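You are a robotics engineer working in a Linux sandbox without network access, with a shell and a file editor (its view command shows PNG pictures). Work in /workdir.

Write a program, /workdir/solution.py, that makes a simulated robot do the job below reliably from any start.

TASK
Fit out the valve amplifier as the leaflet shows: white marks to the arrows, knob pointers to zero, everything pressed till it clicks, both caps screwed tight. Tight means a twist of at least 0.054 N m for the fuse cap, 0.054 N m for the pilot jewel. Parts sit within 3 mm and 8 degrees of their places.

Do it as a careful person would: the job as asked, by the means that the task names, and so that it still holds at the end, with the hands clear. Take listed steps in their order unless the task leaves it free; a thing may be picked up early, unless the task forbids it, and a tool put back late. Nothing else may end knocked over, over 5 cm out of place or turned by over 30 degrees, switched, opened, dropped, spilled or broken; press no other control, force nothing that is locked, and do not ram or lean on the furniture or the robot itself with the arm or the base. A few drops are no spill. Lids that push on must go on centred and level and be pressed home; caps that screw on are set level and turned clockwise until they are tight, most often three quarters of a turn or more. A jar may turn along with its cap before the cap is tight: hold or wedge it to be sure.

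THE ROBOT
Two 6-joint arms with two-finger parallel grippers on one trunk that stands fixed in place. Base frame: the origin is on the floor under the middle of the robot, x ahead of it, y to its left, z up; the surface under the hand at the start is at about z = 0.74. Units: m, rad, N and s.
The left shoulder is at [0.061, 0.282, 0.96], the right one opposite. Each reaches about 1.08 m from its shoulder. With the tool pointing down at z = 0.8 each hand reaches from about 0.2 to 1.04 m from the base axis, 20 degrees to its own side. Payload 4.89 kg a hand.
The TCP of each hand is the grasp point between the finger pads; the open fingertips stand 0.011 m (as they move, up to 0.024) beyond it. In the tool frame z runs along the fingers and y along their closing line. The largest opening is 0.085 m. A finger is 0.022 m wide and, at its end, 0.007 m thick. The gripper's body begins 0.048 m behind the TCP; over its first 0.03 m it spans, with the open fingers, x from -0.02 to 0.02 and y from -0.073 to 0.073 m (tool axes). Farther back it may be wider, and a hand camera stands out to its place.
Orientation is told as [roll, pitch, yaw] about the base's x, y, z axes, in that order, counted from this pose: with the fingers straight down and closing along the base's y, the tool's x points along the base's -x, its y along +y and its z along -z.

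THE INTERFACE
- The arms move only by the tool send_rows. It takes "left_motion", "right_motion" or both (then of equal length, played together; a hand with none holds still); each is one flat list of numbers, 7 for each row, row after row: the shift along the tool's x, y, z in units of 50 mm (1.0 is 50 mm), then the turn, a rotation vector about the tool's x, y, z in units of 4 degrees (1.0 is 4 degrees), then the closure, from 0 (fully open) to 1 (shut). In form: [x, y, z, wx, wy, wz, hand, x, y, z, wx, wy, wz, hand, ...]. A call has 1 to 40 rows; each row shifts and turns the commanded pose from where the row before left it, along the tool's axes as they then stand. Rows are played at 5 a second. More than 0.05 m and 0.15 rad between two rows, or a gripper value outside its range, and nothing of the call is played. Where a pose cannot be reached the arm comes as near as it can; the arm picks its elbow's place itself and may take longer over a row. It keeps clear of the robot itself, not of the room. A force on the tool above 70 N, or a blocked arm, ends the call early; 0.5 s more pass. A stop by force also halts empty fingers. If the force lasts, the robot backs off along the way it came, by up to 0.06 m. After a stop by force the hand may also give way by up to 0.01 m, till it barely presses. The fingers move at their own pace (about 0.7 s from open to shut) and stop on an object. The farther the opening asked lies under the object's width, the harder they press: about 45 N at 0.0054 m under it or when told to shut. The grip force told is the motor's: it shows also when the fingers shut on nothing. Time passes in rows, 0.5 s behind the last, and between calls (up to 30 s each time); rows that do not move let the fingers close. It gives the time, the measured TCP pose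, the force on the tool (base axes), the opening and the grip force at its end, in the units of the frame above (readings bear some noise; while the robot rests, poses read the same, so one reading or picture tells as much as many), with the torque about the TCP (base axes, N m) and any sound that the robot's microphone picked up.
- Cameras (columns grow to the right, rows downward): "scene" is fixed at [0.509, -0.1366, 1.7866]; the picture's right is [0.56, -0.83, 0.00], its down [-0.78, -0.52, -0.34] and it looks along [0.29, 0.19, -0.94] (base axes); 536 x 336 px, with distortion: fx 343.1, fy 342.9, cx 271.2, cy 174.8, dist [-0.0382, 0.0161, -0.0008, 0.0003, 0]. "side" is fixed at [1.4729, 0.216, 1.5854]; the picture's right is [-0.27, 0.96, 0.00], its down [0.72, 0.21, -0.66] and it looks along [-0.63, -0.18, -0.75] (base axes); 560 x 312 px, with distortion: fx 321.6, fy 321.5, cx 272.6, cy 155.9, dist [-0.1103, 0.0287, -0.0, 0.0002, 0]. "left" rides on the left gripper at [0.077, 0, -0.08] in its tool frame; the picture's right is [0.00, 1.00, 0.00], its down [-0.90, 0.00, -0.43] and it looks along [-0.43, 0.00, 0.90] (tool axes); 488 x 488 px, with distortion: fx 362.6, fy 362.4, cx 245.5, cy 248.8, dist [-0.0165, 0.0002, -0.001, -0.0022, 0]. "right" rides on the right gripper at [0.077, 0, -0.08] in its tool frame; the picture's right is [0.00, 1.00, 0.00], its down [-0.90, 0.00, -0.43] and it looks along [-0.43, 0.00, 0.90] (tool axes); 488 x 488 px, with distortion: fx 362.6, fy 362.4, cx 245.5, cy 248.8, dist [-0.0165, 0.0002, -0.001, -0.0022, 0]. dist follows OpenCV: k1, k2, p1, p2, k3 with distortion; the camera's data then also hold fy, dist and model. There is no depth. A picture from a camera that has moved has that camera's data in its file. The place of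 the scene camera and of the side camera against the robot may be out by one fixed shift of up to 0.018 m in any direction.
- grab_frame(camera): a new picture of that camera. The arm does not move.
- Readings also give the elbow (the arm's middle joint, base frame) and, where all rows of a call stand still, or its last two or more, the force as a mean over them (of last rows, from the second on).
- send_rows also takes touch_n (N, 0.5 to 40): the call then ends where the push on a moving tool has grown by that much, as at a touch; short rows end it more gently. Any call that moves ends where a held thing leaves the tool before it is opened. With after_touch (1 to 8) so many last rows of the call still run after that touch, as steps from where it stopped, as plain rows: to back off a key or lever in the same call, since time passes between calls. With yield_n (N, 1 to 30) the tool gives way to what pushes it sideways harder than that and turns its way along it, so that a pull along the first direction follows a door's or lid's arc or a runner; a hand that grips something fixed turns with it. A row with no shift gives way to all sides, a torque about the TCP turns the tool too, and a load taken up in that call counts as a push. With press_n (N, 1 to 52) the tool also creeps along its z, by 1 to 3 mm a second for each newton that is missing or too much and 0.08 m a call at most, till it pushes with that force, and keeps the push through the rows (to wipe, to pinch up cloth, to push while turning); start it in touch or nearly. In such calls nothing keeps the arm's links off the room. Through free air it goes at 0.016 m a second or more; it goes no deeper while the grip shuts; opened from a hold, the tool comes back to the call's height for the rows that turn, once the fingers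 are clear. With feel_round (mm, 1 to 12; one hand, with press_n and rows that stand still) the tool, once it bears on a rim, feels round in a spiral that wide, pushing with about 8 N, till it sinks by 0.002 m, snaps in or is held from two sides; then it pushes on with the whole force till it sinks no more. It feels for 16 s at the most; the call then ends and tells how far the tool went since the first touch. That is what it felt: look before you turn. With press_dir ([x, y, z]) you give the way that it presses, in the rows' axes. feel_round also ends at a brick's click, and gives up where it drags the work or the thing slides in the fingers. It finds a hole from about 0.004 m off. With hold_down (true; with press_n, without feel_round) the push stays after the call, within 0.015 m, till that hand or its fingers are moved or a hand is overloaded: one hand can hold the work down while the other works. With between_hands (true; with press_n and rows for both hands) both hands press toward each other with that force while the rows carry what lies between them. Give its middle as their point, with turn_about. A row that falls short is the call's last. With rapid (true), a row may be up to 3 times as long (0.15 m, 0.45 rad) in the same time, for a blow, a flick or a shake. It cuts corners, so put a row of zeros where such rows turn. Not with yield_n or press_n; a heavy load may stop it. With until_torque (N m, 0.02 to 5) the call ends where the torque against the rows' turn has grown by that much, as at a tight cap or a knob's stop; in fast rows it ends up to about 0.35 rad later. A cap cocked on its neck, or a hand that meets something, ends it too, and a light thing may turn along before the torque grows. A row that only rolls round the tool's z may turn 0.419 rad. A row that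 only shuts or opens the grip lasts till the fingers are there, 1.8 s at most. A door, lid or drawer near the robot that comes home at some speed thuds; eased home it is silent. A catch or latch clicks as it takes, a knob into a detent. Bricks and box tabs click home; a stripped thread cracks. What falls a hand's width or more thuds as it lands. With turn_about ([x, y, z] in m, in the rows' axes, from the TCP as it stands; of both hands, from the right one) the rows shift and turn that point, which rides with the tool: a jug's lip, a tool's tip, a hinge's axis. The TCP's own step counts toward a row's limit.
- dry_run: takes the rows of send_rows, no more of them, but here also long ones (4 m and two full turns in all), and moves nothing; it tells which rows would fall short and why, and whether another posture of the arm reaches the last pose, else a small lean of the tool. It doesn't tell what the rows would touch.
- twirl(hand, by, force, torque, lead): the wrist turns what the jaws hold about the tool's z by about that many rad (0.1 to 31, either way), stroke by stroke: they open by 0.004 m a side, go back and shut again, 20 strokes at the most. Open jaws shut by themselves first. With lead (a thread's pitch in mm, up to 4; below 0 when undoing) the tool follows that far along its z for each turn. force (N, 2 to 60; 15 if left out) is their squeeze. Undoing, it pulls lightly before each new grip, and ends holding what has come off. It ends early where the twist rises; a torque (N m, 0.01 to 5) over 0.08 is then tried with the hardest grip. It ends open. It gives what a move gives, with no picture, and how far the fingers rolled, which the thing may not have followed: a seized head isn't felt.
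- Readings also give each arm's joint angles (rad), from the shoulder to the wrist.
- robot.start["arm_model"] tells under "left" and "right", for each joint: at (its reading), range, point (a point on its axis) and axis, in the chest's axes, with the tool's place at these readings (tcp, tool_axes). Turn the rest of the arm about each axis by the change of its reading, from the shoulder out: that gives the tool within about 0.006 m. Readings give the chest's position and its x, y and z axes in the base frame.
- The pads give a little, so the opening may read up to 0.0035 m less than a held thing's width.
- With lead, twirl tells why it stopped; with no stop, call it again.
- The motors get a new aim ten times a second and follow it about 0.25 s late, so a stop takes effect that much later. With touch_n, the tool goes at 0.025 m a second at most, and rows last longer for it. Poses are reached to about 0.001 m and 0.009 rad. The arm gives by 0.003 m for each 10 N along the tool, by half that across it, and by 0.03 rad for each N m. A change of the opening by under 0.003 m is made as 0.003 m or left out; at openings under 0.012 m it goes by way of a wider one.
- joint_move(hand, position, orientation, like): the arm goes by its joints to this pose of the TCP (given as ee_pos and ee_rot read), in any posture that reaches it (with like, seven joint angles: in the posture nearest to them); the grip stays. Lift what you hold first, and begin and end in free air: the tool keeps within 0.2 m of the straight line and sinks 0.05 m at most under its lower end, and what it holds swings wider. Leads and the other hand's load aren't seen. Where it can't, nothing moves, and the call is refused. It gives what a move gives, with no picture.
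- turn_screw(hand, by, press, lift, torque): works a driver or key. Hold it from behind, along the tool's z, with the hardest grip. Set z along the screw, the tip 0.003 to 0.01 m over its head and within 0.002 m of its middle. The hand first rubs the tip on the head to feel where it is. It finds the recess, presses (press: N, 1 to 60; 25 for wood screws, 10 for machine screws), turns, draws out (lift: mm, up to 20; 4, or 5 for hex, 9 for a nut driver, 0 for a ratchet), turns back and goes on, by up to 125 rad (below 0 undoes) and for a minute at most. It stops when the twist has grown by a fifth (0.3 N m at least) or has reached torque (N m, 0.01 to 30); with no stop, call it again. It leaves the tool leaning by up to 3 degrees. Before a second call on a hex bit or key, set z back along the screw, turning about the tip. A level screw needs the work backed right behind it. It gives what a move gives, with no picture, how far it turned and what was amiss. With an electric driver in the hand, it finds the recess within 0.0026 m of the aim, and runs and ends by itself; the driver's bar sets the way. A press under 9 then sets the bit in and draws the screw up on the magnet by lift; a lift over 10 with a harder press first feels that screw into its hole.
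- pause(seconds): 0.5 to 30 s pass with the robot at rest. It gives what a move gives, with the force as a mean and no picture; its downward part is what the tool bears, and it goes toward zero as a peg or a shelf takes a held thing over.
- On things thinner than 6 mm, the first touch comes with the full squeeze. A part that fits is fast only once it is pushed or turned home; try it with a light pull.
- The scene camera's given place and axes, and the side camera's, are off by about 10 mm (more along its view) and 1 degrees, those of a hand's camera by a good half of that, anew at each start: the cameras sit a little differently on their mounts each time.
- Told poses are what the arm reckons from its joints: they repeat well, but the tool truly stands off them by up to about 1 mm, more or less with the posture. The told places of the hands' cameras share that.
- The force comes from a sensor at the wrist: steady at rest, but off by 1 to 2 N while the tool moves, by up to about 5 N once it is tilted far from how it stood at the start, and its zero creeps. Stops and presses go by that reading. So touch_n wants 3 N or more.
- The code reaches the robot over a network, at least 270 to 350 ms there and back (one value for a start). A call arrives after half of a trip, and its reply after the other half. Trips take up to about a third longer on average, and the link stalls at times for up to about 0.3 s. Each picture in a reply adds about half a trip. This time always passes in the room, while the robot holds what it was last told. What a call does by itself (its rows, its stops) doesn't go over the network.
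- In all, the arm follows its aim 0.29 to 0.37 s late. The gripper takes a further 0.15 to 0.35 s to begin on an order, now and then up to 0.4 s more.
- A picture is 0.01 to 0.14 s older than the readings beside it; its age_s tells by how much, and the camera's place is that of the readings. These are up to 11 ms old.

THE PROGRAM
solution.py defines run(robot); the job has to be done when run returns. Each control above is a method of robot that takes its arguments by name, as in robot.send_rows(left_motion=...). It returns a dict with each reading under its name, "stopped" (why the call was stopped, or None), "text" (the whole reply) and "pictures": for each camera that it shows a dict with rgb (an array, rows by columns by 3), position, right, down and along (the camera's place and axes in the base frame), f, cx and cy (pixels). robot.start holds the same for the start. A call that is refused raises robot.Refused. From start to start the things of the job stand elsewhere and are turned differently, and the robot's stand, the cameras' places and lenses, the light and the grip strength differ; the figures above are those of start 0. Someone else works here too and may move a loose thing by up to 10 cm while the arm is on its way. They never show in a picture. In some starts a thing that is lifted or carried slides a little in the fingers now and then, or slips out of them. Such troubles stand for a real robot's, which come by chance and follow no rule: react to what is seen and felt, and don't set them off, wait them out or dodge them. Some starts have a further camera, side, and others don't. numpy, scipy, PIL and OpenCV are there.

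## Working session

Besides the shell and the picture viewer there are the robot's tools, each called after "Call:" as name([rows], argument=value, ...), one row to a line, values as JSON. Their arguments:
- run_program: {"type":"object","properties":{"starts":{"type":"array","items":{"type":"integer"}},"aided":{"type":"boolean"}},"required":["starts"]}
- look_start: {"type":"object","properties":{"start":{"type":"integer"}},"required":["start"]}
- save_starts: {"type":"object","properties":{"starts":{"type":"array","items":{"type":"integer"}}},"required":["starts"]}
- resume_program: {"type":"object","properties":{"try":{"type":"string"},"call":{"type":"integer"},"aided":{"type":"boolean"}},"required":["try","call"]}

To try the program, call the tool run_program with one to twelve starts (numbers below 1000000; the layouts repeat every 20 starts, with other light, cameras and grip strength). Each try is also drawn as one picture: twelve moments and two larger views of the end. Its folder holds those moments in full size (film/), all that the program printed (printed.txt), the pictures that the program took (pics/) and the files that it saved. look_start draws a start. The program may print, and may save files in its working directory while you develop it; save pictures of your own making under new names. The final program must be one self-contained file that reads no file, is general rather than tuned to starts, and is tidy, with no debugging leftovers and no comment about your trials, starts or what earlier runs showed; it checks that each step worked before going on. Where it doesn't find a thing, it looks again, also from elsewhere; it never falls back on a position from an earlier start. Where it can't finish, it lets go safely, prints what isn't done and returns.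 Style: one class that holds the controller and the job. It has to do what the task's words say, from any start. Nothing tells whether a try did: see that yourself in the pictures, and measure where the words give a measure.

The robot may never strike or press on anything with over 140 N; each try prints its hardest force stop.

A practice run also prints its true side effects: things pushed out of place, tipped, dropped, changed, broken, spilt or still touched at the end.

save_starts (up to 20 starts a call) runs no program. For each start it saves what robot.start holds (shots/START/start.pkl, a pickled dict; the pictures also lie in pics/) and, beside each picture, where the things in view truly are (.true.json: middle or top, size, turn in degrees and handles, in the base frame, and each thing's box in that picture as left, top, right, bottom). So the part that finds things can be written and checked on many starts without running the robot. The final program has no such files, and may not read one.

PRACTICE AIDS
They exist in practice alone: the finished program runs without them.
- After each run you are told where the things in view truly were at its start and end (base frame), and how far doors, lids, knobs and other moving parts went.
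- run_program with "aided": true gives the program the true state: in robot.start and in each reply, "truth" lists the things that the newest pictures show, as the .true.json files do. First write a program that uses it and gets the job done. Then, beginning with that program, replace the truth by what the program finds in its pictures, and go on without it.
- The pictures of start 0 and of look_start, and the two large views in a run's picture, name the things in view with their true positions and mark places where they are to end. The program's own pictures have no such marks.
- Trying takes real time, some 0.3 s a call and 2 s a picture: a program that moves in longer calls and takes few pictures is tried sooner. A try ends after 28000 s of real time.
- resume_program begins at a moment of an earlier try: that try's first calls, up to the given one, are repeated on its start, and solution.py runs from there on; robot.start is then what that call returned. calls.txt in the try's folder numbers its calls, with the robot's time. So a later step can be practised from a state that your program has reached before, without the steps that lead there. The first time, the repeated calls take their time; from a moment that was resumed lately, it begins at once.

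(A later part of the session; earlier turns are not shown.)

```bash
cd /workdir && sed -n 1,520p solution.py
```

```text
"""Fit out the valve amplifier as its leaflet shows.

Lengths are in mm and angles in degrees; only the calls to the robot use m and rad.
"""
from collections import Counter
from functools import reduce
from itertools import product
from types import SimpleNamespace as Record

import cv2
import numpy as np
from scipy import ndimage
from scipy.optimize import least_squares
from scipy.spatial.transform import Rotation

UP = np.array([0.0, 0.0, 1.0])
TABLE = 740.0

# The robot's hand, in its tool frame.
HANDS = {"left": 1, "right": -1}
FINGERS_DOWN = np.diag([-1.0, 1.0, -1.0])
CAMERA_AT = np.array([77.0, 0.0, -80.0])
CAMERA_LOOKS = np.array([-0.43, 0.0, 0.90])
FULL_OPENING = 85.0
FINGERTIP = 24.0
WRIST_RADIUS = 70.0
ROW_SHIFT, ROW_TURN, ROWS_PER_CALL = 50.0, 4.0, 40
# Balls (x, y, z, radius) that fill the gripper with its camera, and a finger from the middle of its pad's end.
BODY = np.array([(0, y, -72, 20) for y in (-26, 0, 26)] + [(0, y, -73, 12) for y in (-55, 55)]
                + [(0, 0, -115, 42), (0, 0, -165, 45), (0, 0, -215, 55), (50, 0, -100, 20), (81, 0, -88, 22)])
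FINGER = np.array([(0, 3.6, -3.6, 3.6), (0, 6.3, -18, 6.3), (0, 9, -31, 9), (0, 16, -50, 14), (0, 33, -68, 11)]
                  + [(side * x, y, z, radius) for side in (1, -1) for x, y, z, radius in (
                      (10, 1, -1, 1), (10, 6, -1, 1), (5.5, 3.5, -3, 3), (7.4, 3.6, -8, 3.6), (7.5, 3.5, -25, 3.5),
                      (9, 7.5, -10, 2), (9, 10.5, -20, 2.5), (10, 15, -29, 3), (10, 20.5, -38, 3),
                      (8, 25.5, -51, 6.5), (14, 7.5, -44.5, 6))])

# The amplifier, in a frame on its panel: x to the rear, y to the left, z up.
PANEL_HEIGHT = 49.0
SOCKET_TOP = 14.0
BOARD, BOARD_THICKNESS = (-197, 142, -430, 430), 8.5
LEAFLET = (225, 400, -265, 265)
CHASSIS = (-103, 117, -185, 185)
FRONT_STRIP = (-103, -41, -185, 185)
TRANSFORMERS = [(50, 115, 105, 180), (55, 115, -180, -115)]
TRANSFORMER_TOP = 68.0
SOCKETS = [(0, y) for y in range(150, -151, -60)] + [(80, 55), (80, -8), (80, -70)]
SHAFTS = [(-68, y) for y in range(40, -141, -60)]
FUSE_HOLDER, PILOT = (-68, 150), (-68, 100)
POSTS = [(*place, radius, SOCKET_TOP) for radius, places in ((14.5, SOCKETS), (4, SHAFTS), (9, (FUSE_HOLDER, PILOT)))
         for place in places]
ARROW, ZERO = 180.0, 150.0
# The left hand's places (x, y, yaw, lean) for calibrating its camera on the amplifier; the right hand's mirror them.
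CALIBRATION_POSES = [(-20, 30, 100, 0), (-20, 120, 0, 0), (-20, 30, -100, 0), (-40, -50, 0, 15), (-95, 30, 0, 32)]
# The middles of the areas that are searched for parts, on the left; those on the right mirror them.
AREAS = [(-10, 100), (-20, 330)]
FURTHER_AREAS = [(-110, 130), (-110, 390), (70, 130), (70, 390), (-20, 600)]

# The leaflet's steps: the part, its place, and the height of its foot when it is home.
STEPS = [
    ("power valve", SOCKETS[8], 13.5), ("power valve", SOCKETS[7], 13.5), ("rectifier", SOCKETS[6], 13.5),
    ("input transformer", SOCKETS[5], 13.5), ("can", SOCKETS[1], 13.5), ("can", SOCKETS[0], 13.5),
    *[("preamp valve", socket, 13.5) for socket in SOCKETS[2:5]],
    *[("shield", socket, 0) for socket in SOCKETS[2:5]],
    ("bulb", PILOT, -0.5), ("fuse", FUSE_HOLDER, -0.5), ("jewel", PILOT, 4.5), ("fuse cap", FUSE_HOLDER, 10),
    *[(f"{colour} knob", shaft, 2) for colour, shaft in zip(("red", "cream", "cream", "black"), SHAFTS)],
]

# The parts are solids of revolution. Each vertex of a profile is (height over the foot, radius,
# finish of the surface from there up to the next vertex).
SPIGOT = [(-13, 0, "black"), (-13, 3.5, "black"), (0, 3.5, "black")]
PROFILES = {
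    "power valve": SPIGOT + [(0, 15, "black"), (18.5, 15, "glass"), (28, 18.4, "glass"), (74.5, 18.4, "chrome"),
                             (84.5, 15, "chrome"), (88, 7, "chrome"), (88.5, 0, None)],
    "rectifier": SPIGOT + [(0, 15.5, "red"), (18, 15.5, "glass"), (26.5, 15.8, "glass"), (48.5, 21, "glass"),
                           (61.5, 19.5, "glass"), (79.5, 15, "chrome"), (86, 11.7, "chrome"),
                           (88.5, 5, "chrome"), (88.5, 0, None)],
    "input transformer": SPIGOT + [(0, 15.3, "black"), (8, 15.3, "gold"), (8, 17, "gold"), (43.5, 17, "gold"),
                                   (45, 14, "gold"), (45, 0, None)],
    "can": SPIGOT + [(0, 15.3, "black"), (8, 15.3, "blue"), (8, 17, "blue"), (57.5, 17, "blue"),
                     (58.5, 14, "blue"), (58.5, 0, None)],
    "preamp valve": SPIGOT + [(0, 15.5, "brown"), (19, 15.5, "glass"), (19, 14.2, "glass"), (55, 14.2, "chrome"),
                              (60.5, 13, "chrome"), (64, 8, "chrome"), (65.5, 0, None)],
    "shield": [(0, 0, "black"), (0, 17, "mirror"), (0, 18.2, "mirror"), (84, 18.2, "steel"), (86, 16.5, "steel"),
               (86.2, 9, "black"), (86.2, 0, None)],
    "bulb": [(0, 0, "gold"), (0, 4.3, "gold"), (14, 4.3, "white"), (17.5, 5.3, "white"), (25.5, 5.3, "white"),
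             (30, 2.8, "white"), (30, 0, None)],
    "fuse": [(0, 0, "mirror"), (0, 3, "mirror"), (6, 3, "white"), (26.5, 3, "mirror"), (31.5, 3, "chrome"),
             (31.5, 0, None)],
    "jewel": [(0, 0, "black"), (0, 8, "mirror"), (0, 11.4, "mirror"), (12, 11.4, "orange"), (12, 10.2, "orange"),
              (23.5, 10.2, "orange"), (30, 6.1, "orange"), (30.5, 0, None)],
    "fuse cap": [(0, 0, "black"), (0, 9.3, "black"), (25, 9.3, "black"), (27, 8, "black"), (27, 0, None)],
    **{f"{colour} knob": [(0, 0, "black"), (0, 3.2, colour), (0, 13.6, colour), (3.5, 13.6, colour),
                          (5, 11.3, colour), (19, 10, colour), (21, 9, colour), (21, 0, None)]
       for colour in ("red", "cream", "black")},
}
# A finish's log brightness, red over green and green over blue; then the play in brightness and in hue.
FINISHES = {
    "black": (4.1, 0.07, 0.10, 0.45, 0.13), "blue": (4.5, -0.32, -0.43, 0.45, 0.22),
    "brown": (4.4, 0.35, 0.37, 0.50, 0.15), "chrome": (4.6, 0.05, 0.08, 0.90, 0.15),
    "cream": (5.25, 0.05, 0.12, 0.40, 0.08), "glass": (4.6, 0.10, 0.15, 0.55, 0.18),
    "gold": (4.65, 0.23, 0.68, 0.50, 0.19), "mirror": (4.9, 0.10, 0.18, 0.80, 0.22),
    "orange": (4.75, 0.55, 0.70, 0.45, 0.22), "red": (4.35, 0.78, 0.20, 0.45, 0.24),
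    "steel": (5.0, 0.03, 0.05, 0.60, 0.11), "white": (5.25, 0.03, 0.07, 0.45, 0.09),
}
# Points along a part's mark: (height, radius, half the mark's width, the surface's rise towards the top).
STRIPE = [(height, 15.3, 1.8, 0) for height in (3, 6, 9, 12, 15)]
POINTER = [(21, radius, 0.9, 90) for radius in (2, 3.4, 4.8, 6.2, 7.6, 9)]
MARKS = {
    "power valve": STRIPE, "rectifier": STRIPE, "preamp valve": STRIPE,
    "can": [(2, 15.3, 1.8, 0), (58.7, 10.3, 3, 90)], "input transformer": [(2, 15.3, 1.8, 0), (45, 10.3, 3, 90)],
    "red knob": POINTER, "cream knob": POINTER, "black knob": POINTER,
}
# How a part is taken: the TCP's height over its foot, its width there, the hand's least lean,
# the height over the board at which it waits, how deep it stands in a rack, and the push that takes it home.
HANDLING = {kind: Record(**dict(zip(("grip", "width", "lean", "level", "sunk", "push"), row))) for kind, row in {
    "power valve": (76.5, 36.9, 28, 16, 0, 22), "rectifier": (65.5, 41.5, 28, 16, 0, 22),
    "input transformer": (43.5, 34.3, 20, 16, 0, 22), "can": (55.5, 34.3, 15, 16, 0, 22),
    "preamp valve": (59.5, 28.3, 12, 16, 0, 22), "shield": (81.5, 36.4, 15, 0, 0, 22),
    "bulb": (41.5, 10.4, 0, 0, 11, 14), "fuse": (46.5, 6.4, 0, 0, 11, 10),
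    "jewel": (28.5, 21.6, 0, 0, 0, 6), "fuse cap": (31.5, 18.5, 0, 0, 0, 6),
    **{f"{colour} knob": (30.5, 21.6, 0, 0, 0, 22) for colour in ("red", "cream", "black")},
}.items()}
CAPS = ("jewel", "fuse cap")
TIGHT = 0.054
STROKE = 42.0   # caps are turned in strokes of this much to either side, which keeps the fingers off the cans


# ---------------------------------------------------------------- geometry

def unit(vectors):
    return vectors / np.maximum(np.linalg.norm(vectors, axis=-1, keepdims=True), 1e-9)


def turn(axis, degrees):
    return Rotation.from_rotvec(np.radians(degrees) * np.asarray(axis, float)).as_matrix()


def wrap(degrees):
    return (degrees + 180) % 360 - 180


def heading(degrees):
    angle = np.radians(degrees)
    return np.stack([np.cos(angle), np.sin(angle), 0 * angle], -1)


def bearing(vector):
    return np.degrees(np.arctan2(vector[1], vector[0]))


def crosswise(axis):
    """Two unit vectors at right angles to the axis and to each other."""
    return np.linalg.svd(axis[None])[2][1:]


def swing(start, goal):
    """The least rotation, as a vector in degrees, that takes one direction to another."""
    normal = np.cross(start, goal)
    return unit(normal) * np.degrees(np.arctan2(np.linalg.norm(normal), start @ goal))


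def angle_between(axes, other_axes):
    return np.degrees(Rotation.from_matrix(axes.T @ other_axes).magnitude())


def tool_axes(yaw=0.0, lean=0.0):
    """Fingers pointing down, leant forward by `lean`, then turned about the vertical by `yaw`."""
    return Rotation.from_euler("ZY", np.transpose([yaw, -lean]), degrees=True).as_matrix() @ FINGERS_DOWN


def attitude(axes):
    """The tool's axes as a swing away from the vertical (x, y) that follows a yaw."""
    lean = swing(-UP, axes[:, 2])
    return np.r_[lean[:2], bearing(-turn(lean, -1) @ axes[:, 0])]


def turning(start, goal, shares):
    """The tool's axes on the way between two attitudes; the wrist never winds through the back."""
    return [turn((x, y, 0), 1) @ tool_axes(yaw) for x, y, yaw in start + np.outer(shares, goal - start)]


def on_panel(chassis, points):
    """Points of the amplifier's frame in the base frame; `chassis` is (x, y, z, yaw)."""
    return np.asarray(points, float) @ turn(UP, chassis[3]).T + chassis[:3]


# ---------------------------------------------------------------- pictures

def make_view(picture, gain=1.0):
    """A picture as a pinhole camera would show it, in log colour, with its camera."""
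    lens = np.array([[picture["f"], 0, picture["cx"]],
                     [0, picture.get("fy", picture["f"]), picture["cy"]], [0, 0, 1]])
    distortion = np.asarray(picture.get("dist", np.zeros(5)), float)
    rgb = np.float32(picture["rgb"] * gain)
    maps = cv2.initUndistortRectifyMap(lens, distortion, None, lens, rgb.shape[1::-1], cv2.CV_32FC1)
    image = np.log(cv2.remap(rgb, *maps, cv2.INTER_CUBIC, borderMode=cv2.BORDER_REPLICATE).clip(0) + 20)
    free = cv2.remap(np.ones(rgb.shape[:2], np.float32), *maps, cv2.INTER_LINEAR)
    free = cv2.erode(np.floor(free + 0.01), None, iterations=2, borderValue=0)
    axes = Rotation.from_matrix(np.column_stack([picture[k] for k in ("right", "down", "along")]))
    return Record(origin=1000 * np.asarray(picture["position"], float), axes=axes.as_matrix(),
                  focal=np.diag(lens)[:2], centre=lens[:2, 2], image=image, free=free, stale=None, maps={})


def remounted(view, mount):
    """The view with its camera shifted and turned by `mount`, along its own axes."""
    return Record(**{**vars(view), "origin": view.origin + view.axes @ mount[:3],
                     "axes": view.axes @ turn(mount[3:], 1)})


def project(view, points):
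    local = (points - view.origin) @ view.axes
    return local[..., :2] / np.maximum(local[..., 2:], 1.0) * view.focal + view.centre


def sample(image, pixels):
    """The image's values at any array of (column, row) places; zero outside it."""
    flat = np.float32(pixels).reshape(-1, 2)
    padded = np.resize(flat, (len(flat) // 512 + 1, 512, 2))
    values = cv2.remap(image, padded, None, cv2.INTER_LINEAR)
    return values.reshape(-1, *image.shape[2:])[:len(flat)].reshape(*pixels.shape[:-1], *image.shape[2:])


def peak(scores):
    """The index of a map's highest value, to a fraction of a step."""
    best = np.array(np.unravel_index(scores.argmax(), scores.shape))
    place = best.astype(float)
    for axis, step in enumerate(np.eye(scores.ndim, dtype=int)):
        if 0 < best[axis] < scores.shape[axis] - 1:
            before, here, after = (scores[tuple(best + k * step)] for k in (-1, 0, 1))
            place[axis] += (before - after) / (2 * (before - 2 * here + after) - 1e-9)
    return place


# ---------------------------------------------------------------- the amplifier in pictures

def match_chassis(view, centre, reach, yaws):
    """Match a drawing of the amplifier to the view: its score and its rough (x, y, z, yaw)."""
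    cell = 4.0
    x, y = np.meshgrid(np.arange(-124, 140, cell), np.arange(-204, 208, cell), indexing="ij")
    drawing = np.full((*x.shape, 3), (170, 150, 110), np.float32)
    boxes = [(CHASSIS, (45, 80, 70)), (FRONT_STRIP, (215, 205, 175))]
    for (x0, x1, y0, y1), colour in boxes + [(box, (45, 45, 45)) for box in TRANSFORMERS]:
        drawing[(x > x0) & (x < x1) & (y > y0) & (y < y1)] = colour
    for socket_x, socket_y in SOCKETS:
        drawing[np.hypot(x - socket_x, y - socket_y) < 16] = 220
    drawing = cv2.GaussianBlur(np.log(drawing + 20), None, 1)
    steps = np.arange(-reach - 208, reach + 208, cell)
    grid = np.stack(np.broadcast_arrays(steps[:, None], steps, 0.0), -1)
    matches = []
    for yaw in yaws:
        frame = np.r_[centre, yaw]
        pixels = project(view, on_panel(frame, grid))
        plan = np.where(sample(view.free, pixels)[..., None] > 0.5,
                        sample(view.image, pixels), drawing.mean((0, 1)))
        scores = cv2.matchTemplate(plan, drawing, cv2.TM_CCOEFF_NORMED)
        offset = steps[0] + cell * peak(scores) - (x.min(), y.min())
        matches.append((scores.max(), np.r_[on_panel(frame, [*offset, 0]), yaw]))
    return max(matches, key=lambda match: match[0])


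def find_dot_rings(view, chassis, reach):
    """Where the sockets' pin holes and the dials' dots show: (ring middles on the panel, pixels)."""
    grey = view.image.mean(2)
    rr, cc, rc = (ndimage.gaussian_filter(grey, 1.2, order=o) for o in ((2, 0), (0, 2), (1, 1)))
    dots = np.sqrt(((rr + cc) / 2 - np.hypot((rr - cc) / 2, rc)).clip(0)) * view.free
    holes, dial = 8.76 * heading(22.5 + 45 * np.arange(8)), 16.77 * heading(150.0 - 30 * np.arange(11))
    rings = [((*at, SOCKET_TOP), holes) for at in SOCKETS] + [((*at, 0), dial) for at in SHAFTS]
    steps = np.arange(-reach, reach + 0.1, 0.5)
    shifts = np.stack(np.meshgrid(steps, steps, indexing="ij"), -1)
    middles, found = [], []
    for middle, ring in rings:
        pixels = project(view, on_panel(chassis, middle + ring))
        scores = sample(dots, shifts[:, :, None] + pixels).mean(-1)
        shift = 0.5 * peak(scores) - reach
        if abs(shift).max() < reach and np.sort(sample(dots, pixels + shift))[1] > 0.04 \
                and sample(view.free, pixels + shift).min() > 0.9:
            middles.append(middle)
            found.append(project(view, on_panel(chassis, middle)) + shift)
    return np.reshape(middles, (-1, 3)), np.reshape(found, (-1, 2))


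def calibrate(views, chassis):
    """The amplifier's pose and the camera's true seat on the hand, and how many rings agree."""
    guess = np.r_[chassis, np.zeros(6)]
    doubt = np.array([20, 20, 10, 5, 8, 8, 8, 1, 1, 1])
    fit = guess
    for reach in (26, 10, 3):
        seen = [find_dot_rings(remounted(view, fit[4:]), fit[:4], reach) for view in views]

        def misses(values):
            errors = [project(remounted(view, values[4:]), on_panel(values[:4], middles)) - pixels
                      for view, (middles, pixels) in zip(views, seen)]
            return np.r_[np.concatenate(errors).ravel(), 0.1 * (values - guess) / doubt]

        for loss, scale in (("soft_l1", 1.0), ("cauchy", 0.6)):
            fit = least_squares(misses, fit, loss=loss, f_scale=scale, x_scale=doubt).x
    agreeing = np.linalg.norm(misses(fit)[:-len(fit)].reshape(-1, 2), axis=1) < 1.5
    return fit[:4], fit[4:], agreeing.sum()


def white_balance(views, chassis):
    """The gains that give the amplifier's front strip its own colour."""
    x0, x1, y0, y1 = FRONT_STRIP
    strip = on_panel(chassis, [(x, y, 0) for x in range(x0 + 5, x1, 8) for y in range(y0 + 5, y1, 8)])
    colours = [sample(view.image, pixels)[sample(view.free, pixels) > 0.9]
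               for view in views for pixels in [project(view, strip)]]
    return (200, 190, 165) / (np.exp(np.median(np.concatenate(colours), 0)) - 20)


# ---------------------------------------------------------------- parts in pictures

def fingertip(width):
    """How far the fingertips stand beyond the TCP at this opening."""
    return FINGERTIP - 57 + np.sqrt(57 ** 2 - (width / 2 - 5) ** 2)


def hide(view, points):
    """Strike the solid that these points span out of the view."""
    hull = cv2.convexHull(np.int32(project(view, points).clip(-999, 1999)))
    cv2.fillConvexPoly(view.free, hull, 0)
    cv2.polylines(view.free, [hull], True, 0, 3)
    view.maps = {}


def hide_fingers(view, tcp, tool, width):
    tip = fingertip(width)
    for side in (1, -1):
        corners = [(x, side * (width / 2 + y), z) for x in (-11.5, 11.5)
                   for y, z in ((-0.5, tip + 1), (8.5, tip + 1), (-0.5, -48), (45, -48))]
        hide(view, tcp + np.array(corners) @ tool.T)


def hide_part(view, part):
    ring = heading(np.arange(0, 360, 30))[:, :2] @ crosswise(part.axis)
    hide(view, np.vstack([part.foot + max(height, part.sunk) * part.axis + radius * ring
                          for height, radius, _ in PROFILES[part.kind]]))


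def edge_field(view, blur):
    """The direction of the edge at each pixel, as a doubled angle; its length nears 1 with the contrast."""
    if blur not in view.maps:
        smooth = cv2.GaussianBlur(view.image, None, 0.8)
        du, dv = cv2.Sobel(smooth, -1, 1, 0, scale=1 / 8), cv2.Sobel(smooth, -1, 0, 1, scale=1 / 8)
        contrast = np.sqrt((du * du + dv * dv).mean(2)) + 1e-4
        field = np.dstack([(dv * dv - du * du).mean(2), -2 * (du * dv).mean(2)])
        field = field / (contrast * (contrast + 0.04))[..., None] - (0 if view.stale is None else view.stale)
        field *= view.free[..., None]
        view.maps[blur] = cv2.GaussianBlur(field, None, blur) if blur else field
    return view.maps[blur]


def discount(view, earlier):
    """If one of the earlier views was taken from the same place, let only the edges count that it didn't show."""
    for old in earlier:
        if np.linalg.norm(old.origin - view.origin) < 5 and np.allclose(old.axes, view.axes, atol=0.03):
            rows, columns = np.indices(view.free.shape)
            rays = np.dstack([(np.dstack([columns, rows]) - view.centre) / view.focal, np.ones_like(rows)])
            view.stale, view.maps = sample(edge_field(old, 0), project(old, view.origin + 300 * rays @ view.axes.T)), {}
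    return view.stale is not None


def line_field(view, spread):
    """The strongest short line within `spread` pixels: a picture for each of 12 directions, one under another."""
    if ("lines", spread) not in view.maps:
        pages, disc = [], cv2.getStructuringElement(cv2.MORPH_ELLIPSE, (2 * spread + 1,) * 2)
        for angle in np.arange(0, 180, 15):
            stroke = np.zeros((9, 9), np.float32)
            columns, rows, _ = np.int32(np.round(4 + np.outer(heading(angle), np.linspace(-4, 4, 17))))
            np.add.at(stroke, (rows, columns), 1 / 17)
            along = edge_field(view, 0) @ np.float32(heading(2 * angle)[:2])
            pages.append(cv2.dilate(cv2.filter2D(along, -1, stroke), disc))
        view.maps["lines", spread] = np.uint8(255 * np.vstack(pages).clip(0, 1))
    return view.maps["lines", spread]


def finish_field(view, finish):
    """How much each pixel looks like this finish, from 0 to 1."""
    if finish not in view.maps:
        red, green, blue = cv2.split(cv2.GaussianBlur(view.image, None, 0.8))
        bright, warm, yellow, bright_play, hue_play = FINISHES[finish]
        misfit = (((red + green + blue) / 3 - bright) / bright_play) ** 2 \
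            + ((red - green - warm) ** 2 + (green - blue - yellow) ** 2) / hue_play ** 2
        view.maps[finish] = np.exp(-misfit / 2) * view.free
    return view.maps[finish]


def appearance(part, view, density):
    """What shows of a part from this view: points of its outline and points on its surface.

    The points are offsets from its foot; `density` of them go round it.
    """
    profile, foot, axis = PROFILES[part.kind], part.foot, part.axis
    heights, radii = np.array([vertex[:2] for vertex in profile], float).T
    finishes = [vertex[2] for vertex in profile]
    spacing = (heights.max() + 2 * radii.max()) * 2 / density
    eye = view.origin - foot
    near = unit(eye - (eye @ axis) * axis)
    frame = np.array([near, np.cross(axis, near), axis])
    eye = frame @ eye
    normals = unit(np.column_stack([np.diff(heights), -np.diff(radii)]))

    def facing(face, points):
        outward = unit(points * [1, 1, 0]) * normals[face, 0] + UP * normals[face, 1]
        return (outward * unit(eye - points)).sum(-1)

    def ring(height, radius, step):
        angles = np.linspace(-180, 180, 2 * int(np.pi * radius / step) + 4, endpoint=False)
        return radius * heading(angles) + height * UP, heading(angles + 90)

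    def shows(points):
        rays = points[:, None] + unit(eye - points)[:, None] * np.geomspace(1, 90, 14)[:, None]
        inside = np.hypot(rays[..., 0], rays[..., 1]) < np.interp(rays[..., 2], heights, radii, 0, 0) - 0.4
        return ~inside.any(1) & (points[:, 2] >= part.sunk)

    edges, tangents, skin, skin_finish = [], [], [], []
    if part.sunk > 0:
        hole, along = ring(part.sunk, np.interp(part.sunk, heights, radii) + 0.5, spacing)
        edges, tangents = [hole], [along]
    for face in range(len(normals)):
        if face:
            points, along = ring(heights[face], radii[face], spacing)
            below, above = facing(face - 1, points) > 0, facing(face, points) > 0
            seen = (below | above) if finishes[face] != finishes[face - 1] else (below != above)
            edges.append(points[seen])
            tangents.append(along[seen])
        rise, flare = heights[face + 1] - heights[face], radii[face + 1] - radii[face]
        count = int(np.hypot(rise, flare) / spacing + 0.5)
        for k, share in enumerate((np.arange(count) + 0.5) / max(count, 1)):
            height, radius = heights[face] + share * rise, radii[face] + share * flare
            limb = (radius + flare * (eye[2] - height) / rise) / eye[0] if rise > 0 else 9
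            if abs(limb) < 1:
                out = heading(np.degrees(np.arccos(limb)) * np.array([1, -1]))
                edges.append(radius * out + height * UP)
                tangents.append(flare * out + rise * UP)
            if k % 2 == count // 2 % 2:
                points = ring(height, radius, 2 * spacing)[0]
                skin.append(points[facing(face, points) > 0.35])
                skin_finish += [finishes[face]] * len(skin[-1])
    edges, tangents, skin = (np.concatenate(v) for v in (edges, tangents, skin))
    edges, tangents = edges[shows(edges)], tangents[shows(edges)]
    flank = np.sign(edges[:, 1]) * (abs(edges[:, 1]) > abs(edges[:, 0]))
    edges, tangents = edges @ frame, tangents @ frame
    du, dv = unit(project(view, foot + edges + 0.1 * unit(tangents)) - project(view, foot + edges)).T
    return Record(edges=edges, directions=np.column_stack([du * du - dv * dv, 2 * du * dv]),
                  flanks=np.float32(flank[:, None] == (-1, 0, 1)),
                  skin=skin[shows(skin)] @ frame, finishes=np.array(skin_finish)[shows(skin)])


def blend(values, counts):
    """The geometric mean of each row, in which values that rest on few points count less."""
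    weights = np.sqrt(counts) + 1e-3
    return np.exp((np.log(values) * weights).sum(1) / weights.sum(1))


def likeness(part, shifts, views, blur=0, density=60):
    """How well the views show this part at each of these shifts: by outline and colour, 0 to 1."""
    edge, edge_weight, colour = 0, 0, {}
    for view in views:
        look = appearance(part, view, density)
        feet = part.foot + shifts[:, None]
        pixels = project(view, feet + look.edges)
        edge = edge + (sample(edge_field(view, blur), pixels) * look.directions).sum(2) @ look.flanks
        edge_weight = edge_weight + sample(view.free, pixels) @ look.flanks
        for finish in set(look.finishes):
            pixels = project(view, feet + look.skin[look.finishes == finish])
            colour[finish] = colour.get(finish, 0) + np.array(
                [sample(finish_field(view, finish), pixels).sum(1), sample(view.free, pixels).sum(1)])
    alike, seen = np.array(list(colour.values())).transpose(1, 2, 0)
    return blend((edge / (edge_weight + 0.03 * density)).clip(0.02), edge_weight) \
        * blend(alike / (seen + 1e-3) + 0.08, seen)


def moved(part, **changes):
    return Record(**{**vars(part), **changes})


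def fit_part(part, views, shifts, tilts=np.zeros((0, 3))):
    """Draw the part onto its edges in the views; the vectors `shifts` and `tilts` tell how far it may be off."""
    freedom = np.vstack([np.pad(shifts, ((0, 0), (0, 3))), np.pad(np.radians(tilts), ((0, 0), (3, 0)))])
    half = PROFILES[part.kind][-1][0] / 2
    random = np.random.default_rng(0)
    best, fit = np.zeros(len(freedom)), moved(part)
    for blur, size in ((1.5, 0.8), (1.5, 0.4), (0, 0.25), (0, 0.12), (0, 0.06), (0, 0.03)):
        steps = size * random.normal(size=(250, len(freedom)))
        steps[0] = 0
        shift, spin = np.hsplit(steps @ freedom, 2)
        scores = -0.004 * ((best + steps) ** 2).sum(1)
        for view in views:
            look = appearance(fit, view, 90)
            points = fit.foot + look.edges + shift[:, None] + np.cross(spin[:, None], look.edges - half * fit.axis)
            edges = sample(edge_field(view, blur), project(view, points)) * look.directions
            scores += edges.sum((1, 2)) / max(len(look.edges), 1) / len(views)
        best = best + steps[scores.argmax()]
        shift, spin = np.split(best @ freedom, 2)
        fit.axis = unit(part.axis + np.cross(spin, part.axis))
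        fit.foot = part.foot + shift + half * (part.axis - fit.axis)
    fit.score = likeness(fit, np.zeros((1, 3)), views)[0]
    return fit


def fit_freely(part, views, slack=1.5):
    sides = crosswise(part.axis)
    return fit_part(part, views, slack * np.vstack([sides, 2 * part.axis]), 100 * slack / extent(part.kind)[1] * sides)


def search_part(guesses, views, reach, count):
    """The `count` likeliest poses within `reach` (x, y) of any of the guesses, the best first."""
    cell, cells = 2.5, 28
    steps = cell * (np.arange(cells) - (cells - 1) / 2)
    shifts = np.stack(np.broadcast_arrays(steps[:, None], steps, 0.0), -1).reshape(-1, 3)
    tiles = [cell * cells * (np.arange(n) - (n - 1) / 2) for n in np.ceil(2 * np.array(reach) / cell / cells)]
    hits = []
    for guess in guesses:
        for tile in (moved(guess, foot=guess.foot + (x, y, 0)) for x in tiles[0] for y in tiles[1]):
            scores = likeness(tile, shifts, views, 1.5, 30)
            for _ in range(2):
                best = scores.argmax()
                hits.append(moved(tile, foot=tile.foot + shifts[best], score=scores[best]))
                scores[np.linalg.norm(shifts - shifts[best], axis=1) < 15] = -1
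    chosen = []
```

```bash
cd /workdir && sed -n 520,900p solution.py
```

```text
    chosen = []
    for hit in sorted(hits, key=lambda hit: -hit.score):
        if len(chosen) < count and all(np.linalg.norm(hit.foot - other.foot) > 12 for other in chosen):
            chosen.append(hit)
    return sorted((fit_part(hit, views, np.diag([2.5, 2.5, 1.5])) for hit in chosen), key=lambda fit: -fit.score)


def rough_likeness(kind, poses, views, spread):
    """A quick log score of many poses (middle and axis, a row each), by the part's flanks, ends and colours."""
    levels, widths, finishes = zip(*PROFILES[kind])
    heights = levels[-1] * (np.arange(5) + 0.5) / 5
    radii = np.interp(heights, levels, widths)
    finishes = [finishes[k - 1] for k in np.searchsorted(levels, heights)]
    middle, axis = np.hsplit(poses, 2)
    edge, colour, seen = 0, 0, 0.7
    for view in views:
        sight, centre, page = unit(middle - view.origin), project(view, middle), len(view.free)
        along = project(view, middle + axis) - centre
        across = project(view, middle + unit(np.cross(axis, sight))) - centre
        slant = (axis * sight).sum(1, keepdims=True)
        bulge = unit(along) * np.linalg.norm(across, axis=1, keepdims=True) * slant
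        spine, flanks = centre + np.multiply.outer(heights - levels[-1] / 2, along), np.multiply.outer(radii, across)
        foot, top = (along * levels[-1] / 2 + bulge * np.sign(slant) * r for r in (radii[0], 0.8 * radii[-1]))
        direction, shown = np.round(bearing(across.T) / 15), sample(view.free, spine).mean(0)
        lines = [(spine + flanks, 6), (spine - flanks, 6), ((centre - foot)[None], 0), ((centre + top)[None], 0)]
        places = [pixels.clip(0, page - 1) + np.outer((direction + k) % 12, (0, page)) for pixels, k in lines]
        edge = edge + shown * np.array([sample(line_field(view, spread), pixels).mean(0) for pixels in places])
        colour = colour + np.array([sample(finish_field(view, finish), pixels + radius * bulge)
                                    for finish, pixels, radius in zip(finishes, spine, radii)])
        seen = seen + shown
    return (0.35, 0.35, 0.15, 0.15) @ np.log(edge / seen / 255 + 0.05) + 0.6 * np.log(colour / seen + 0.08).mean(0)


def search_fallen(kind, poses, views, possible):
    """Sift and refine these guesses at a part that may lie any way; gives the likeliest poses, the best first."""
    random = np.random.default_rng(0)
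    high = extent(kind)[1]
    scores = np.concatenate([rough_likeness(kind, batch, views, 3) for batch in np.array_split(poses, 40)])
    poses = poses[np.argsort(-scores)[:len(poses) // 50]]
    poses = poses[possible(poses)][:len(poses) // 6]
    for spread, size in ((3, 4), (3, 3), (1, 2), (1, 1.5), (1, 1), (1, 0.6)):
        tries = poses + size * random.normal(size=(30, *poses.shape)) * np.repeat((1, 2 / high), 3)
        tries[0], tries[1:, :, 3:] = poses, unit(tries[1:, :, 3:])
        scores = rough_likeness(kind, tries.reshape(-1, 6), views, spread).reshape(30, -1)
        poses = tries[scores.argmax(0), np.arange(len(poses))][np.argsort(-scores.max(0))]
        poses = poses[possible(poses)]
    fits = []
    while len(poses) and len(fits) < 20:
        middle, axis = np.split(poses[0], 2)
        poses = poses[(np.linalg.norm(poses[:, :3] - middle, axis=1) > 10) | (abs(poses[:, 3:] @ axis) < 0.9)]
        fits += [fit_freely(Record(kind=kind, foot=middle - high / 2 * way, axis=way, sunk=0, mark=None), views)
                 for way in (axis, -axis)]
    return sorted(fits, key=lambda fit: -fit.score)


def read_mark(part, views):
    """The way that the part's mark points, or None if it doesn't show.

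    A pointer is read by the run of its line, which may lie a little to either side.
    """
    height, radius, half, rise = np.array(MARKS[part.kind], float).T[..., None]
    angles, plane = np.arange(0.0, 360.0), crosswise(part.axis)
    out = (heading(angles)[:, :2] @ plane)[:, None]
    beside = np.cross(part.axis, out)
    play = np.linspace(-1.8, 1.8, 13) if MARKS[part.kind] is POINTER else [0]
    points = part.foot + height * part.axis + radius * out + np.multiply.outer(play, beside)
    normals = np.cos(np.radians(rise)) * out + np.sin(np.radians(rise)) * part.axis
    total, weight = 0, 0.5
    for view in views:
        light = view.image.min(2) * (-1 if part.kind == "cream knob" else 1)
        pixels = project(view, points + np.multiply.outer((-2.2, -1.4, -0.6, 0, 0.6, 1.4, 2.2), half * beside[None]))
        across = sample(light, pixels)
        contrast = across[2:5].mean(0) - np.maximum(across[:2].mean(0), across[5:].mean(0))
        seen = ((normals * unit(view.origin - points)).sum(-1) > 0.2) * sample(view.free, pixels).min(0)
        total, weight = total + (contrast.clip(0) * seen).sum(2).max(0), weight + seen.sum(2).max(0)
    strength = total / weight
    near = wrap(angles - strength.argmax())
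    crest = (strength - 0.6 * strength.max()).clip(0) * (abs(near) < 25)
    return heading(strength.argmax() + crest @ near / crest.sum())[:2] @ plane if strength.max() > 0.2 else None


# ---------------------------------------------------------------- the arm and its room

def wrist_places(arm, position, axes):
    """Where the wrist's joints are with the tool at this pose (in the chest's frame); None if it is out of reach."""
    angles, limits = np.array(arm["at"]), np.array(arm["range"]).T
    angles[6] += np.radians(attitude(axes)[2]) * arm["axis"][6][2]
    for _ in range(25):
        rotation, shift, joints = np.eye(3), np.zeros(3), []
        for axis, point, change in zip(np.array(arm["axis"]), 1000 * np.array(arm["point"]), angles - arm["at"]):
            joints.append((rotation @ axis, rotation @ point + shift))
            step = cv2.Rodrigues(axis * change)[0]
            rotation, shift = rotation @ step, shift + rotation @ (point - step @ point)
        tcp = rotation @ (1000 * np.array(arm["tcp"])) + shift
        twist = Rotation.from_matrix(axes @ arm["tool_axes"] @ rotation.T).as_rotvec()
        miss = np.r_[position - tcp, 300 * twist]
        spins, points = np.array(joints).transpose(1, 0, 2)
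        if np.linalg.norm(miss) < 1:
            return points[4:6] if angles[3] > 0.3 and np.cos(angles[5]) ** 2 < 0.85 else None
        step = np.linalg.lstsq(np.hstack([np.cross(spins, tcp - points), 300 * spins]).T, miss, rcond=1e-3)[0]
        angles = np.clip(angles + step / max(1, abs(step).max() / 0.5), limits[0] * 0.97, limits[1] * 0.97)
    return None


def hand_balls(width):
    """Balls in the tool frame that fill the hand, at one opening or at many."""
    finger = FINGER + np.stack(np.broadcast_arrays(0, width / 2, fingertip(width), 0), -1)[..., None, :]
    return np.concatenate([np.broadcast_to(BODY, np.shape(width) + BODY.shape), finger, finger * (1, -1, 1, 1)], -2)


def extent(kind):
    """The lowest and highest point of a part, from its foot, and its greatest radius."""
    heights, radii, _ = zip(*PROFILES[kind])
    return heights[0], heights[-1], max(radii)


def part_balls(part):
    """Balls (x, y, z, radius) that fill a part."""
    low, high, radius = extent(part.kind)
    heights = np.linspace(radius / 2, high - radius / 2, int(high / radius) + 1)
    return np.array([(*(part.foot + height * part.axis), radius) for height in heights]
                    + [(*(part.foot + (low + 3) * part.axis), 3)])


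def outside(first, second):
    """The signed distance to a solid, from the signed distances to it in two directions at right angles."""
    return np.hypot(first.clip(0), second.clip(0)) + np.maximum(first, second).clip(None, 0)


def carried(part, rotation, shift):
    """The part after a rigid move."""
    return moved(part, foot=rotation @ part.foot + shift, axis=rotation @ part.axis,
                 mark=None if part.mark is None else rotation @ part.mark)


def middle_of(part):
    return part.foot + extent(part.kind)[1] / 2 * part.axis


def random_grips(part, count, random):
    """Ways to close the fingers across a part, however it lies, each with a cost for how poorly it holds."""
    levels, widths, _ = zip(*PROFILES[part.kind])
    heights = np.arange(levels[0] + 0.5, levels[-1])
    radii = np.interp(heights, levels, widths)
    lean = random.uniform(0, 62, (count, 1))
    askew = random.uniform(-90, 90, count) * random.choice((1, 0.1 + 0.9 * abs(part.axis[2])), count)
    towards = heading(bearing(part.axis) + random.choice((0, 180), count) + askew)
    z = np.sin(np.radians(lean)) * towards - np.cos(np.radians(lean)) * UP
    y = unit(np.cross(part.axis, z)) * random.choice((1, -1), (count, 1))
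    x = np.cross(y, z)
    low, high = (levels[0], -10, 0.5, 4), (levels[-1], 10, min(radii.max() + 4, 14), 12)
    height, aside, depth, slack = random.uniform(low, high, (count, 4)).T[..., None]
    beside = abs(aside + (heights - height) * (x @ part.axis)[:, None])
    within = depth - (heights - height) * (z @ part.axis)[:, None]
    between = (beside < 11) & (within > 0)
    radius = (radii * between).max(1)
    touching = between & (radii > radius[:, None] - 0.6)
    hold = (within * touching).max(1)
    cost = lean[:, 0] ** 2 / 80 - 2 * touching.sum(1).clip(0, 15) - 3 * hold.clip(0, 6) - 20 * hold.clip(0, 2.5) \
        - 3 * slack[:, 0].clip(0, 9) + 90 * (radius < 0.7 * radii.max()) + 0.1 * abs(bearing(-x.T))
    positions = part.foot + height * part.axis - aside * x - (fingertip(2 * radius)[:, None] - depth) * z
    grips = Record(position=positions, axes=np.stack([x, y, z], -1), cost=cost,
                   width=2 * radius, opening=2 * radius + slack[:, 0])
    return pick(grips, (touching.sum(1) >= 3) & (abs(bearing(-x.T)) < 155))


def way_out(axes):
    """The steepest way that runs along the faces of the fingers."""
    return unit(UP - axes[2, 1] * axes[:, 1])


def pick(grips, which):
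    return Record(**{name: values[which] for name, values in vars(grips).items()})


def placed(balls, positions, axes):
    """Balls of the tool frame at one pose or at many."""
    middles = np.asarray(positions)[..., None, :] + balls[..., :3] @ np.swapaxes(axes, -1, -2)
    return np.concatenate([middles, np.broadcast_to(balls[..., 3:], (*middles.shape[:-1], 1))], -1)


def distance_to(part, points):
    """The signed distance from a part, taken as its spigot and a cylinder with a rounded top."""
    low, high, radius = extent(part.kind)
    dome = radius - max(r for height, r, _ in PROFILES[part.kind] if height >= high - 1)
    along = (points - part.foot) @ part.axis
    across = np.sqrt(abs(((points - part.foot) ** 2).sum(-1) - along ** 2))
    body = outside(across - radius + dome, along - high + dome) - dome
    body = np.where(along < 0, outside(across - radius, -along), body)
    return np.minimum(body, outside(across - 3.5, np.maximum(low - along, along)))


class Fitter:
    """Works one hand at a time. A step that goes wrong raises RuntimeError and is tried afresh."""

    def __init__(self, robot):
        self.robot = robot
        self.reply = robot.start
        self.arms = robot.start["arm_model"]
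        self.chest = 1000 * np.array(robot.start["chest position"]), np.array(robot.start["chest axes"])
        self.hand = None
        self.aim = None
        self.opening = FULL_OPENING
        self.clicked = False
        self.sight = {}       # for each hand: the amplifier's pose, the camera's seat and its colour gains
        self.loose, self.fitted = [], []
        self.stands = []      # the parts as they stood at first
        self.racks = []
        self.earlier = []     # views of the table before the work, without the parts
        self.held = None      # the part in the hand, in the tool frame
        self.home = None      # the same part where it was taken from
        self.trail = None     # where the part that was last handled should be
        self.random = np.random.default_rng(0)

    # ------------------------------------------------------------ readings and plain moves

    def reading(self, name):
        return np.array(self.reply[f"{self.hand}_{name}"])

    def pose(self):
        axes = Rotation.from_euler("xyz", self.reading("ee_rot")).as_matrix() @ FINGERS_DOWN
        return 1000 * self.reading("ee_pos"), axes

    def width(self):
        return 1000 * float(self.reading("width"))

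    def note(self, reply):
        """Take in the robot's reply."""
        before = self.held and middle_of(self.in_hand())
        self.reply = reply
        heard = [line for line in reply["text"].splitlines() if line.startswith("heard")]
        self.clicked |= any(sound in line for line in heard for sound in ("snap", "click"))
        if self.held and self.width() < self.held.width - 3.5:
            lost, self.held, self.aim = self.in_hand(), None, self.pose()
            back = before - middle_of(lost)
            self.trail = middle_of(lost) + unit(back) * min(np.linalg.norm(back) / 2, 100)
            raise RuntimeError(f"the {lost.kind} slipped out of the fingers")

    def play(self, rows, **options):
        closure = float(np.clip(1 - self.opening / FULL_OPENING, 0, 1))
        motion = [float(value) for row in rows for value in (*row, closure)]
        self.note(self.robot.send_rows(**{f"{self.hand}_motion": motion}, **options))
        return self.reply["stopped"]

    def slide(self, position, axes=None, pace=45.0, turn_pace=8.0, **options):
        """Move in a straight line; tells why the robot stopped short, if it did."""
        start, start_axes = self.aim
        axes = start_axes if axes is None else axes
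        first, last = attitude(start_axes), attitude(axes)
        angle = np.hypot(*(last - first)[:2]) + abs(last - first)[2]
        count = int(max(np.linalg.norm(position - start) / pace, angle / turn_pace)) + 1
        way = turning(first, last, np.linspace(0, 1, count + 1))
        step = (position - start) / count
        rows = [np.r_[step @ now / ROW_SHIFT, Rotation.from_matrix(now.T @ then).as_rotvec(degrees=True) / ROW_TURN]
                for now, then in zip(way, way[1:])]
        self.aim = position, axes
        for done in range(0, count, ROWS_PER_CALL):
            stopped = self.play(rows[done:done + ROWS_PER_CALL], **options)
            if stopped or "out of reach" in self.reply["text"]:
                self.aim = self.pose()
                return stopped or "out of reach"
        return None

    def move(self, position, axes=None, **options):
        """Move through free air, and make up for what the commanded pose has drifted."""
        axes = self.aim[1] if axes is None else axes
        for _ in range(2):
            stopped = self.slide(position, axes, **options)
            if stopped:
                raise RuntimeError(f"the {self.hand} hand was stopped: {stopped}")
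            got, got_axes = self.pose()
            if np.linalg.norm(got - position) < 1.0 and angle_between(got_axes, axes) < 0.6:
                return
            self.aim = got, got_axes

    def rise(self, height):
        self.move(self.aim[0] + height * UP, pace=15)

    def set_opening(self, opening):
        self.opening = opening
        self.play([np.zeros(6)])

    def press(self, force, rows=8, **options):
        """Push straight down, whatever the tool's lean."""
        down = [float(value) for value in -UP @ self.aim[1]]
        self.play([np.zeros(6)] * rows, press_n=force, press_dir=down, **options)
        self.aim = self.pose()

    # ------------------------------------------------------------ finding the way

    @property
    def chassis(self):
        return self.sight[self.hand].chassis

    @property
    def board(self):
        return self.chassis[2] - PANEL_HEIGHT

    def reaches(self, position, axes):
        """Whether the arm gets the tool there, with its wrist clear of the room."""
        origin, chest = self.chest
        wrist = wrist_places(self.arms[self.hand], chest @ (position - origin), chest @ axes)
        if wrist is None:
            return False
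        return self.hand not in self.sight or self.gap(np.c_[origin + wrist @ chest, (WRIST_RADIUS,) * 2]) > 0

    def reaches_all(self, poses, lift):
        """Whether the arm gets to each of these poses, and that far above it."""
        return all(self.reaches(position + height * UP, axes) for position, axes in poses for height in (0, lift))

    def blocks(self, points):
        """For each point and each fixed block: how far beside it and how far above it the point lies."""
        boxes = [(-2000, 2000, -2000, 2000, -PANEL_HEIGHT - BOARD_THICKNESS), (*BOARD, -PANEL_HEIGHT), (*CHASSIS, 0),
                 (*LEAFLET, 200), *self.racks, *[(*box, TRANSFORMER_TOP) for box in TRANSFORMERS]]
        x, y, z = np.moveaxis((points[..., None, :3] - self.chassis[:3]) @ turn(UP, self.chassis[3]), -1, 0)
        (x0, x1, y0, y1, top), (px, py, radius, height) = zip(*boxes), zip(*POSTS)
        beside = outside(np.maximum(x0 - x, x - x1), np.maximum(y0 - y, y - y1)), np.hypot(x - px, y - py) - radius
        return np.concatenate(beside, -1), z - (top + height)

    def gap(self, balls, without=None):
        """The least room between these balls (in the last two axes) and all that stands on the table."""
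        room = outside(*self.blocks(balls)).min(-1)
        for part in self.loose + self.fitted:
            if part is not without:
                room = np.minimum(room, distance_to(part, balls[..., :3]))
        return (room - balls[..., 3]).min(-1)

    def balls(self, position, axes, width=None):
        """The hand at this pose as balls: with this opening, or else as it is now, with what it holds."""
        balls = hand_balls(width or max(self.width(), self.opening))
        if self.held and not width:
            balls = np.vstack([balls, part_balls(self.held)])
        return placed(balls, position, axes)

    def travel(self, goal, goal_axes):
        """Go there by the shortest way that is in reach and keeps clear: straight, or up, across and down."""
        lifts = np.arange(0, 120, 3)
        if lift := lifts[np.argmax(self.gap(self.balls(self.aim[0] + np.outer(lifts, UP), self.aim[1])) > 0)]:
            self.rise(lift)
        start, start_axes = self.aim
        ways = [[start, start, goal, goal]]
        for height in max(start[2], goal[2]) + np.arange(0, 200, 15):
            for limit in (max(start[0], goal[0]) - back for back in (0, 40, 80, 130)):
                ways.append([start, *(np.array([min(end[0], limit), end[1], height]) for end in (start, goal)), goal])
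        first, last = attitude(start_axes), attitude(goal_axes)
        ends = [(end, self.gap(self.balls(end, axes))) for end, axes in ((start, start_axes), (goal, goal_axes))]
        best = None
        for way in sorted(ways, key=lambda way: np.linalg.norm(np.diff(way, axis=0), axis=1).sum()):
            lengths = np.linalg.norm(np.diff(way, axis=0), axis=1) / 15 + (0, np.linalg.norm(last - first) / 10, 0)
            stages = np.concatenate([leg + np.linspace(0, 1, 2 + int(length)) for leg, length in enumerate(lengths)])
            places = np.column_stack([np.interp(stages, range(4), track) for track in np.transpose(way)])
            turns = np.array(turning(first, last, (stages - 1).clip(0, 1)))
            wanted = np.min([room - 1 + 0.2 * np.linalg.norm(places - end, axis=1) for end, room in ends], 0)
            lack = (np.minimum(wanted, 14) - self.gap(self.balls(places, turns))).max()
            tests = np.searchsorted(stages, (1, 2, 1.33, 1.67))
            if (not best or lack < best[0] - 2) and all(map(self.reaches, places[tests], turns[tests])):
                best = lack, way
                if lack <= 0:
                    break
        if not best or best[0] > 10:
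            raise RuntimeError(f"the {self.hand} hand has no clear way to {goal.round()}")
        for corner, axes in zip(best[1][1:], (start_axes, goal_axes, goal_axes)):
            if np.linalg.norm(corner - self.aim[0]) > 0.1 or not np.allclose(axes, self.aim[1], atol=0.002):
                self.move(corner, axes)

    def within_reach(self, position, yaw):
        """That pose with the fingers down if the hand reaches it, else one further back and leant forward."""
        for back in range(0, 400, 15):
            pose = position - (back, 0, 0), tool_axes(yaw, min(back / 3, 30))
            if self.reaches(*pose):
                return pose
        raise RuntimeError(f"the {self.hand} hand cannot get near {position.round()}")

    def park(self):
        rest = np.array([600, 400 * HANDS[self.hand], TABLE + 280]), tool_axes()
        (self.travel if self.hand in self.sight else self.move)(*rest)

    def use(self, hand):
        if hand != self.hand:
            if self.hand:
                self.park()
```

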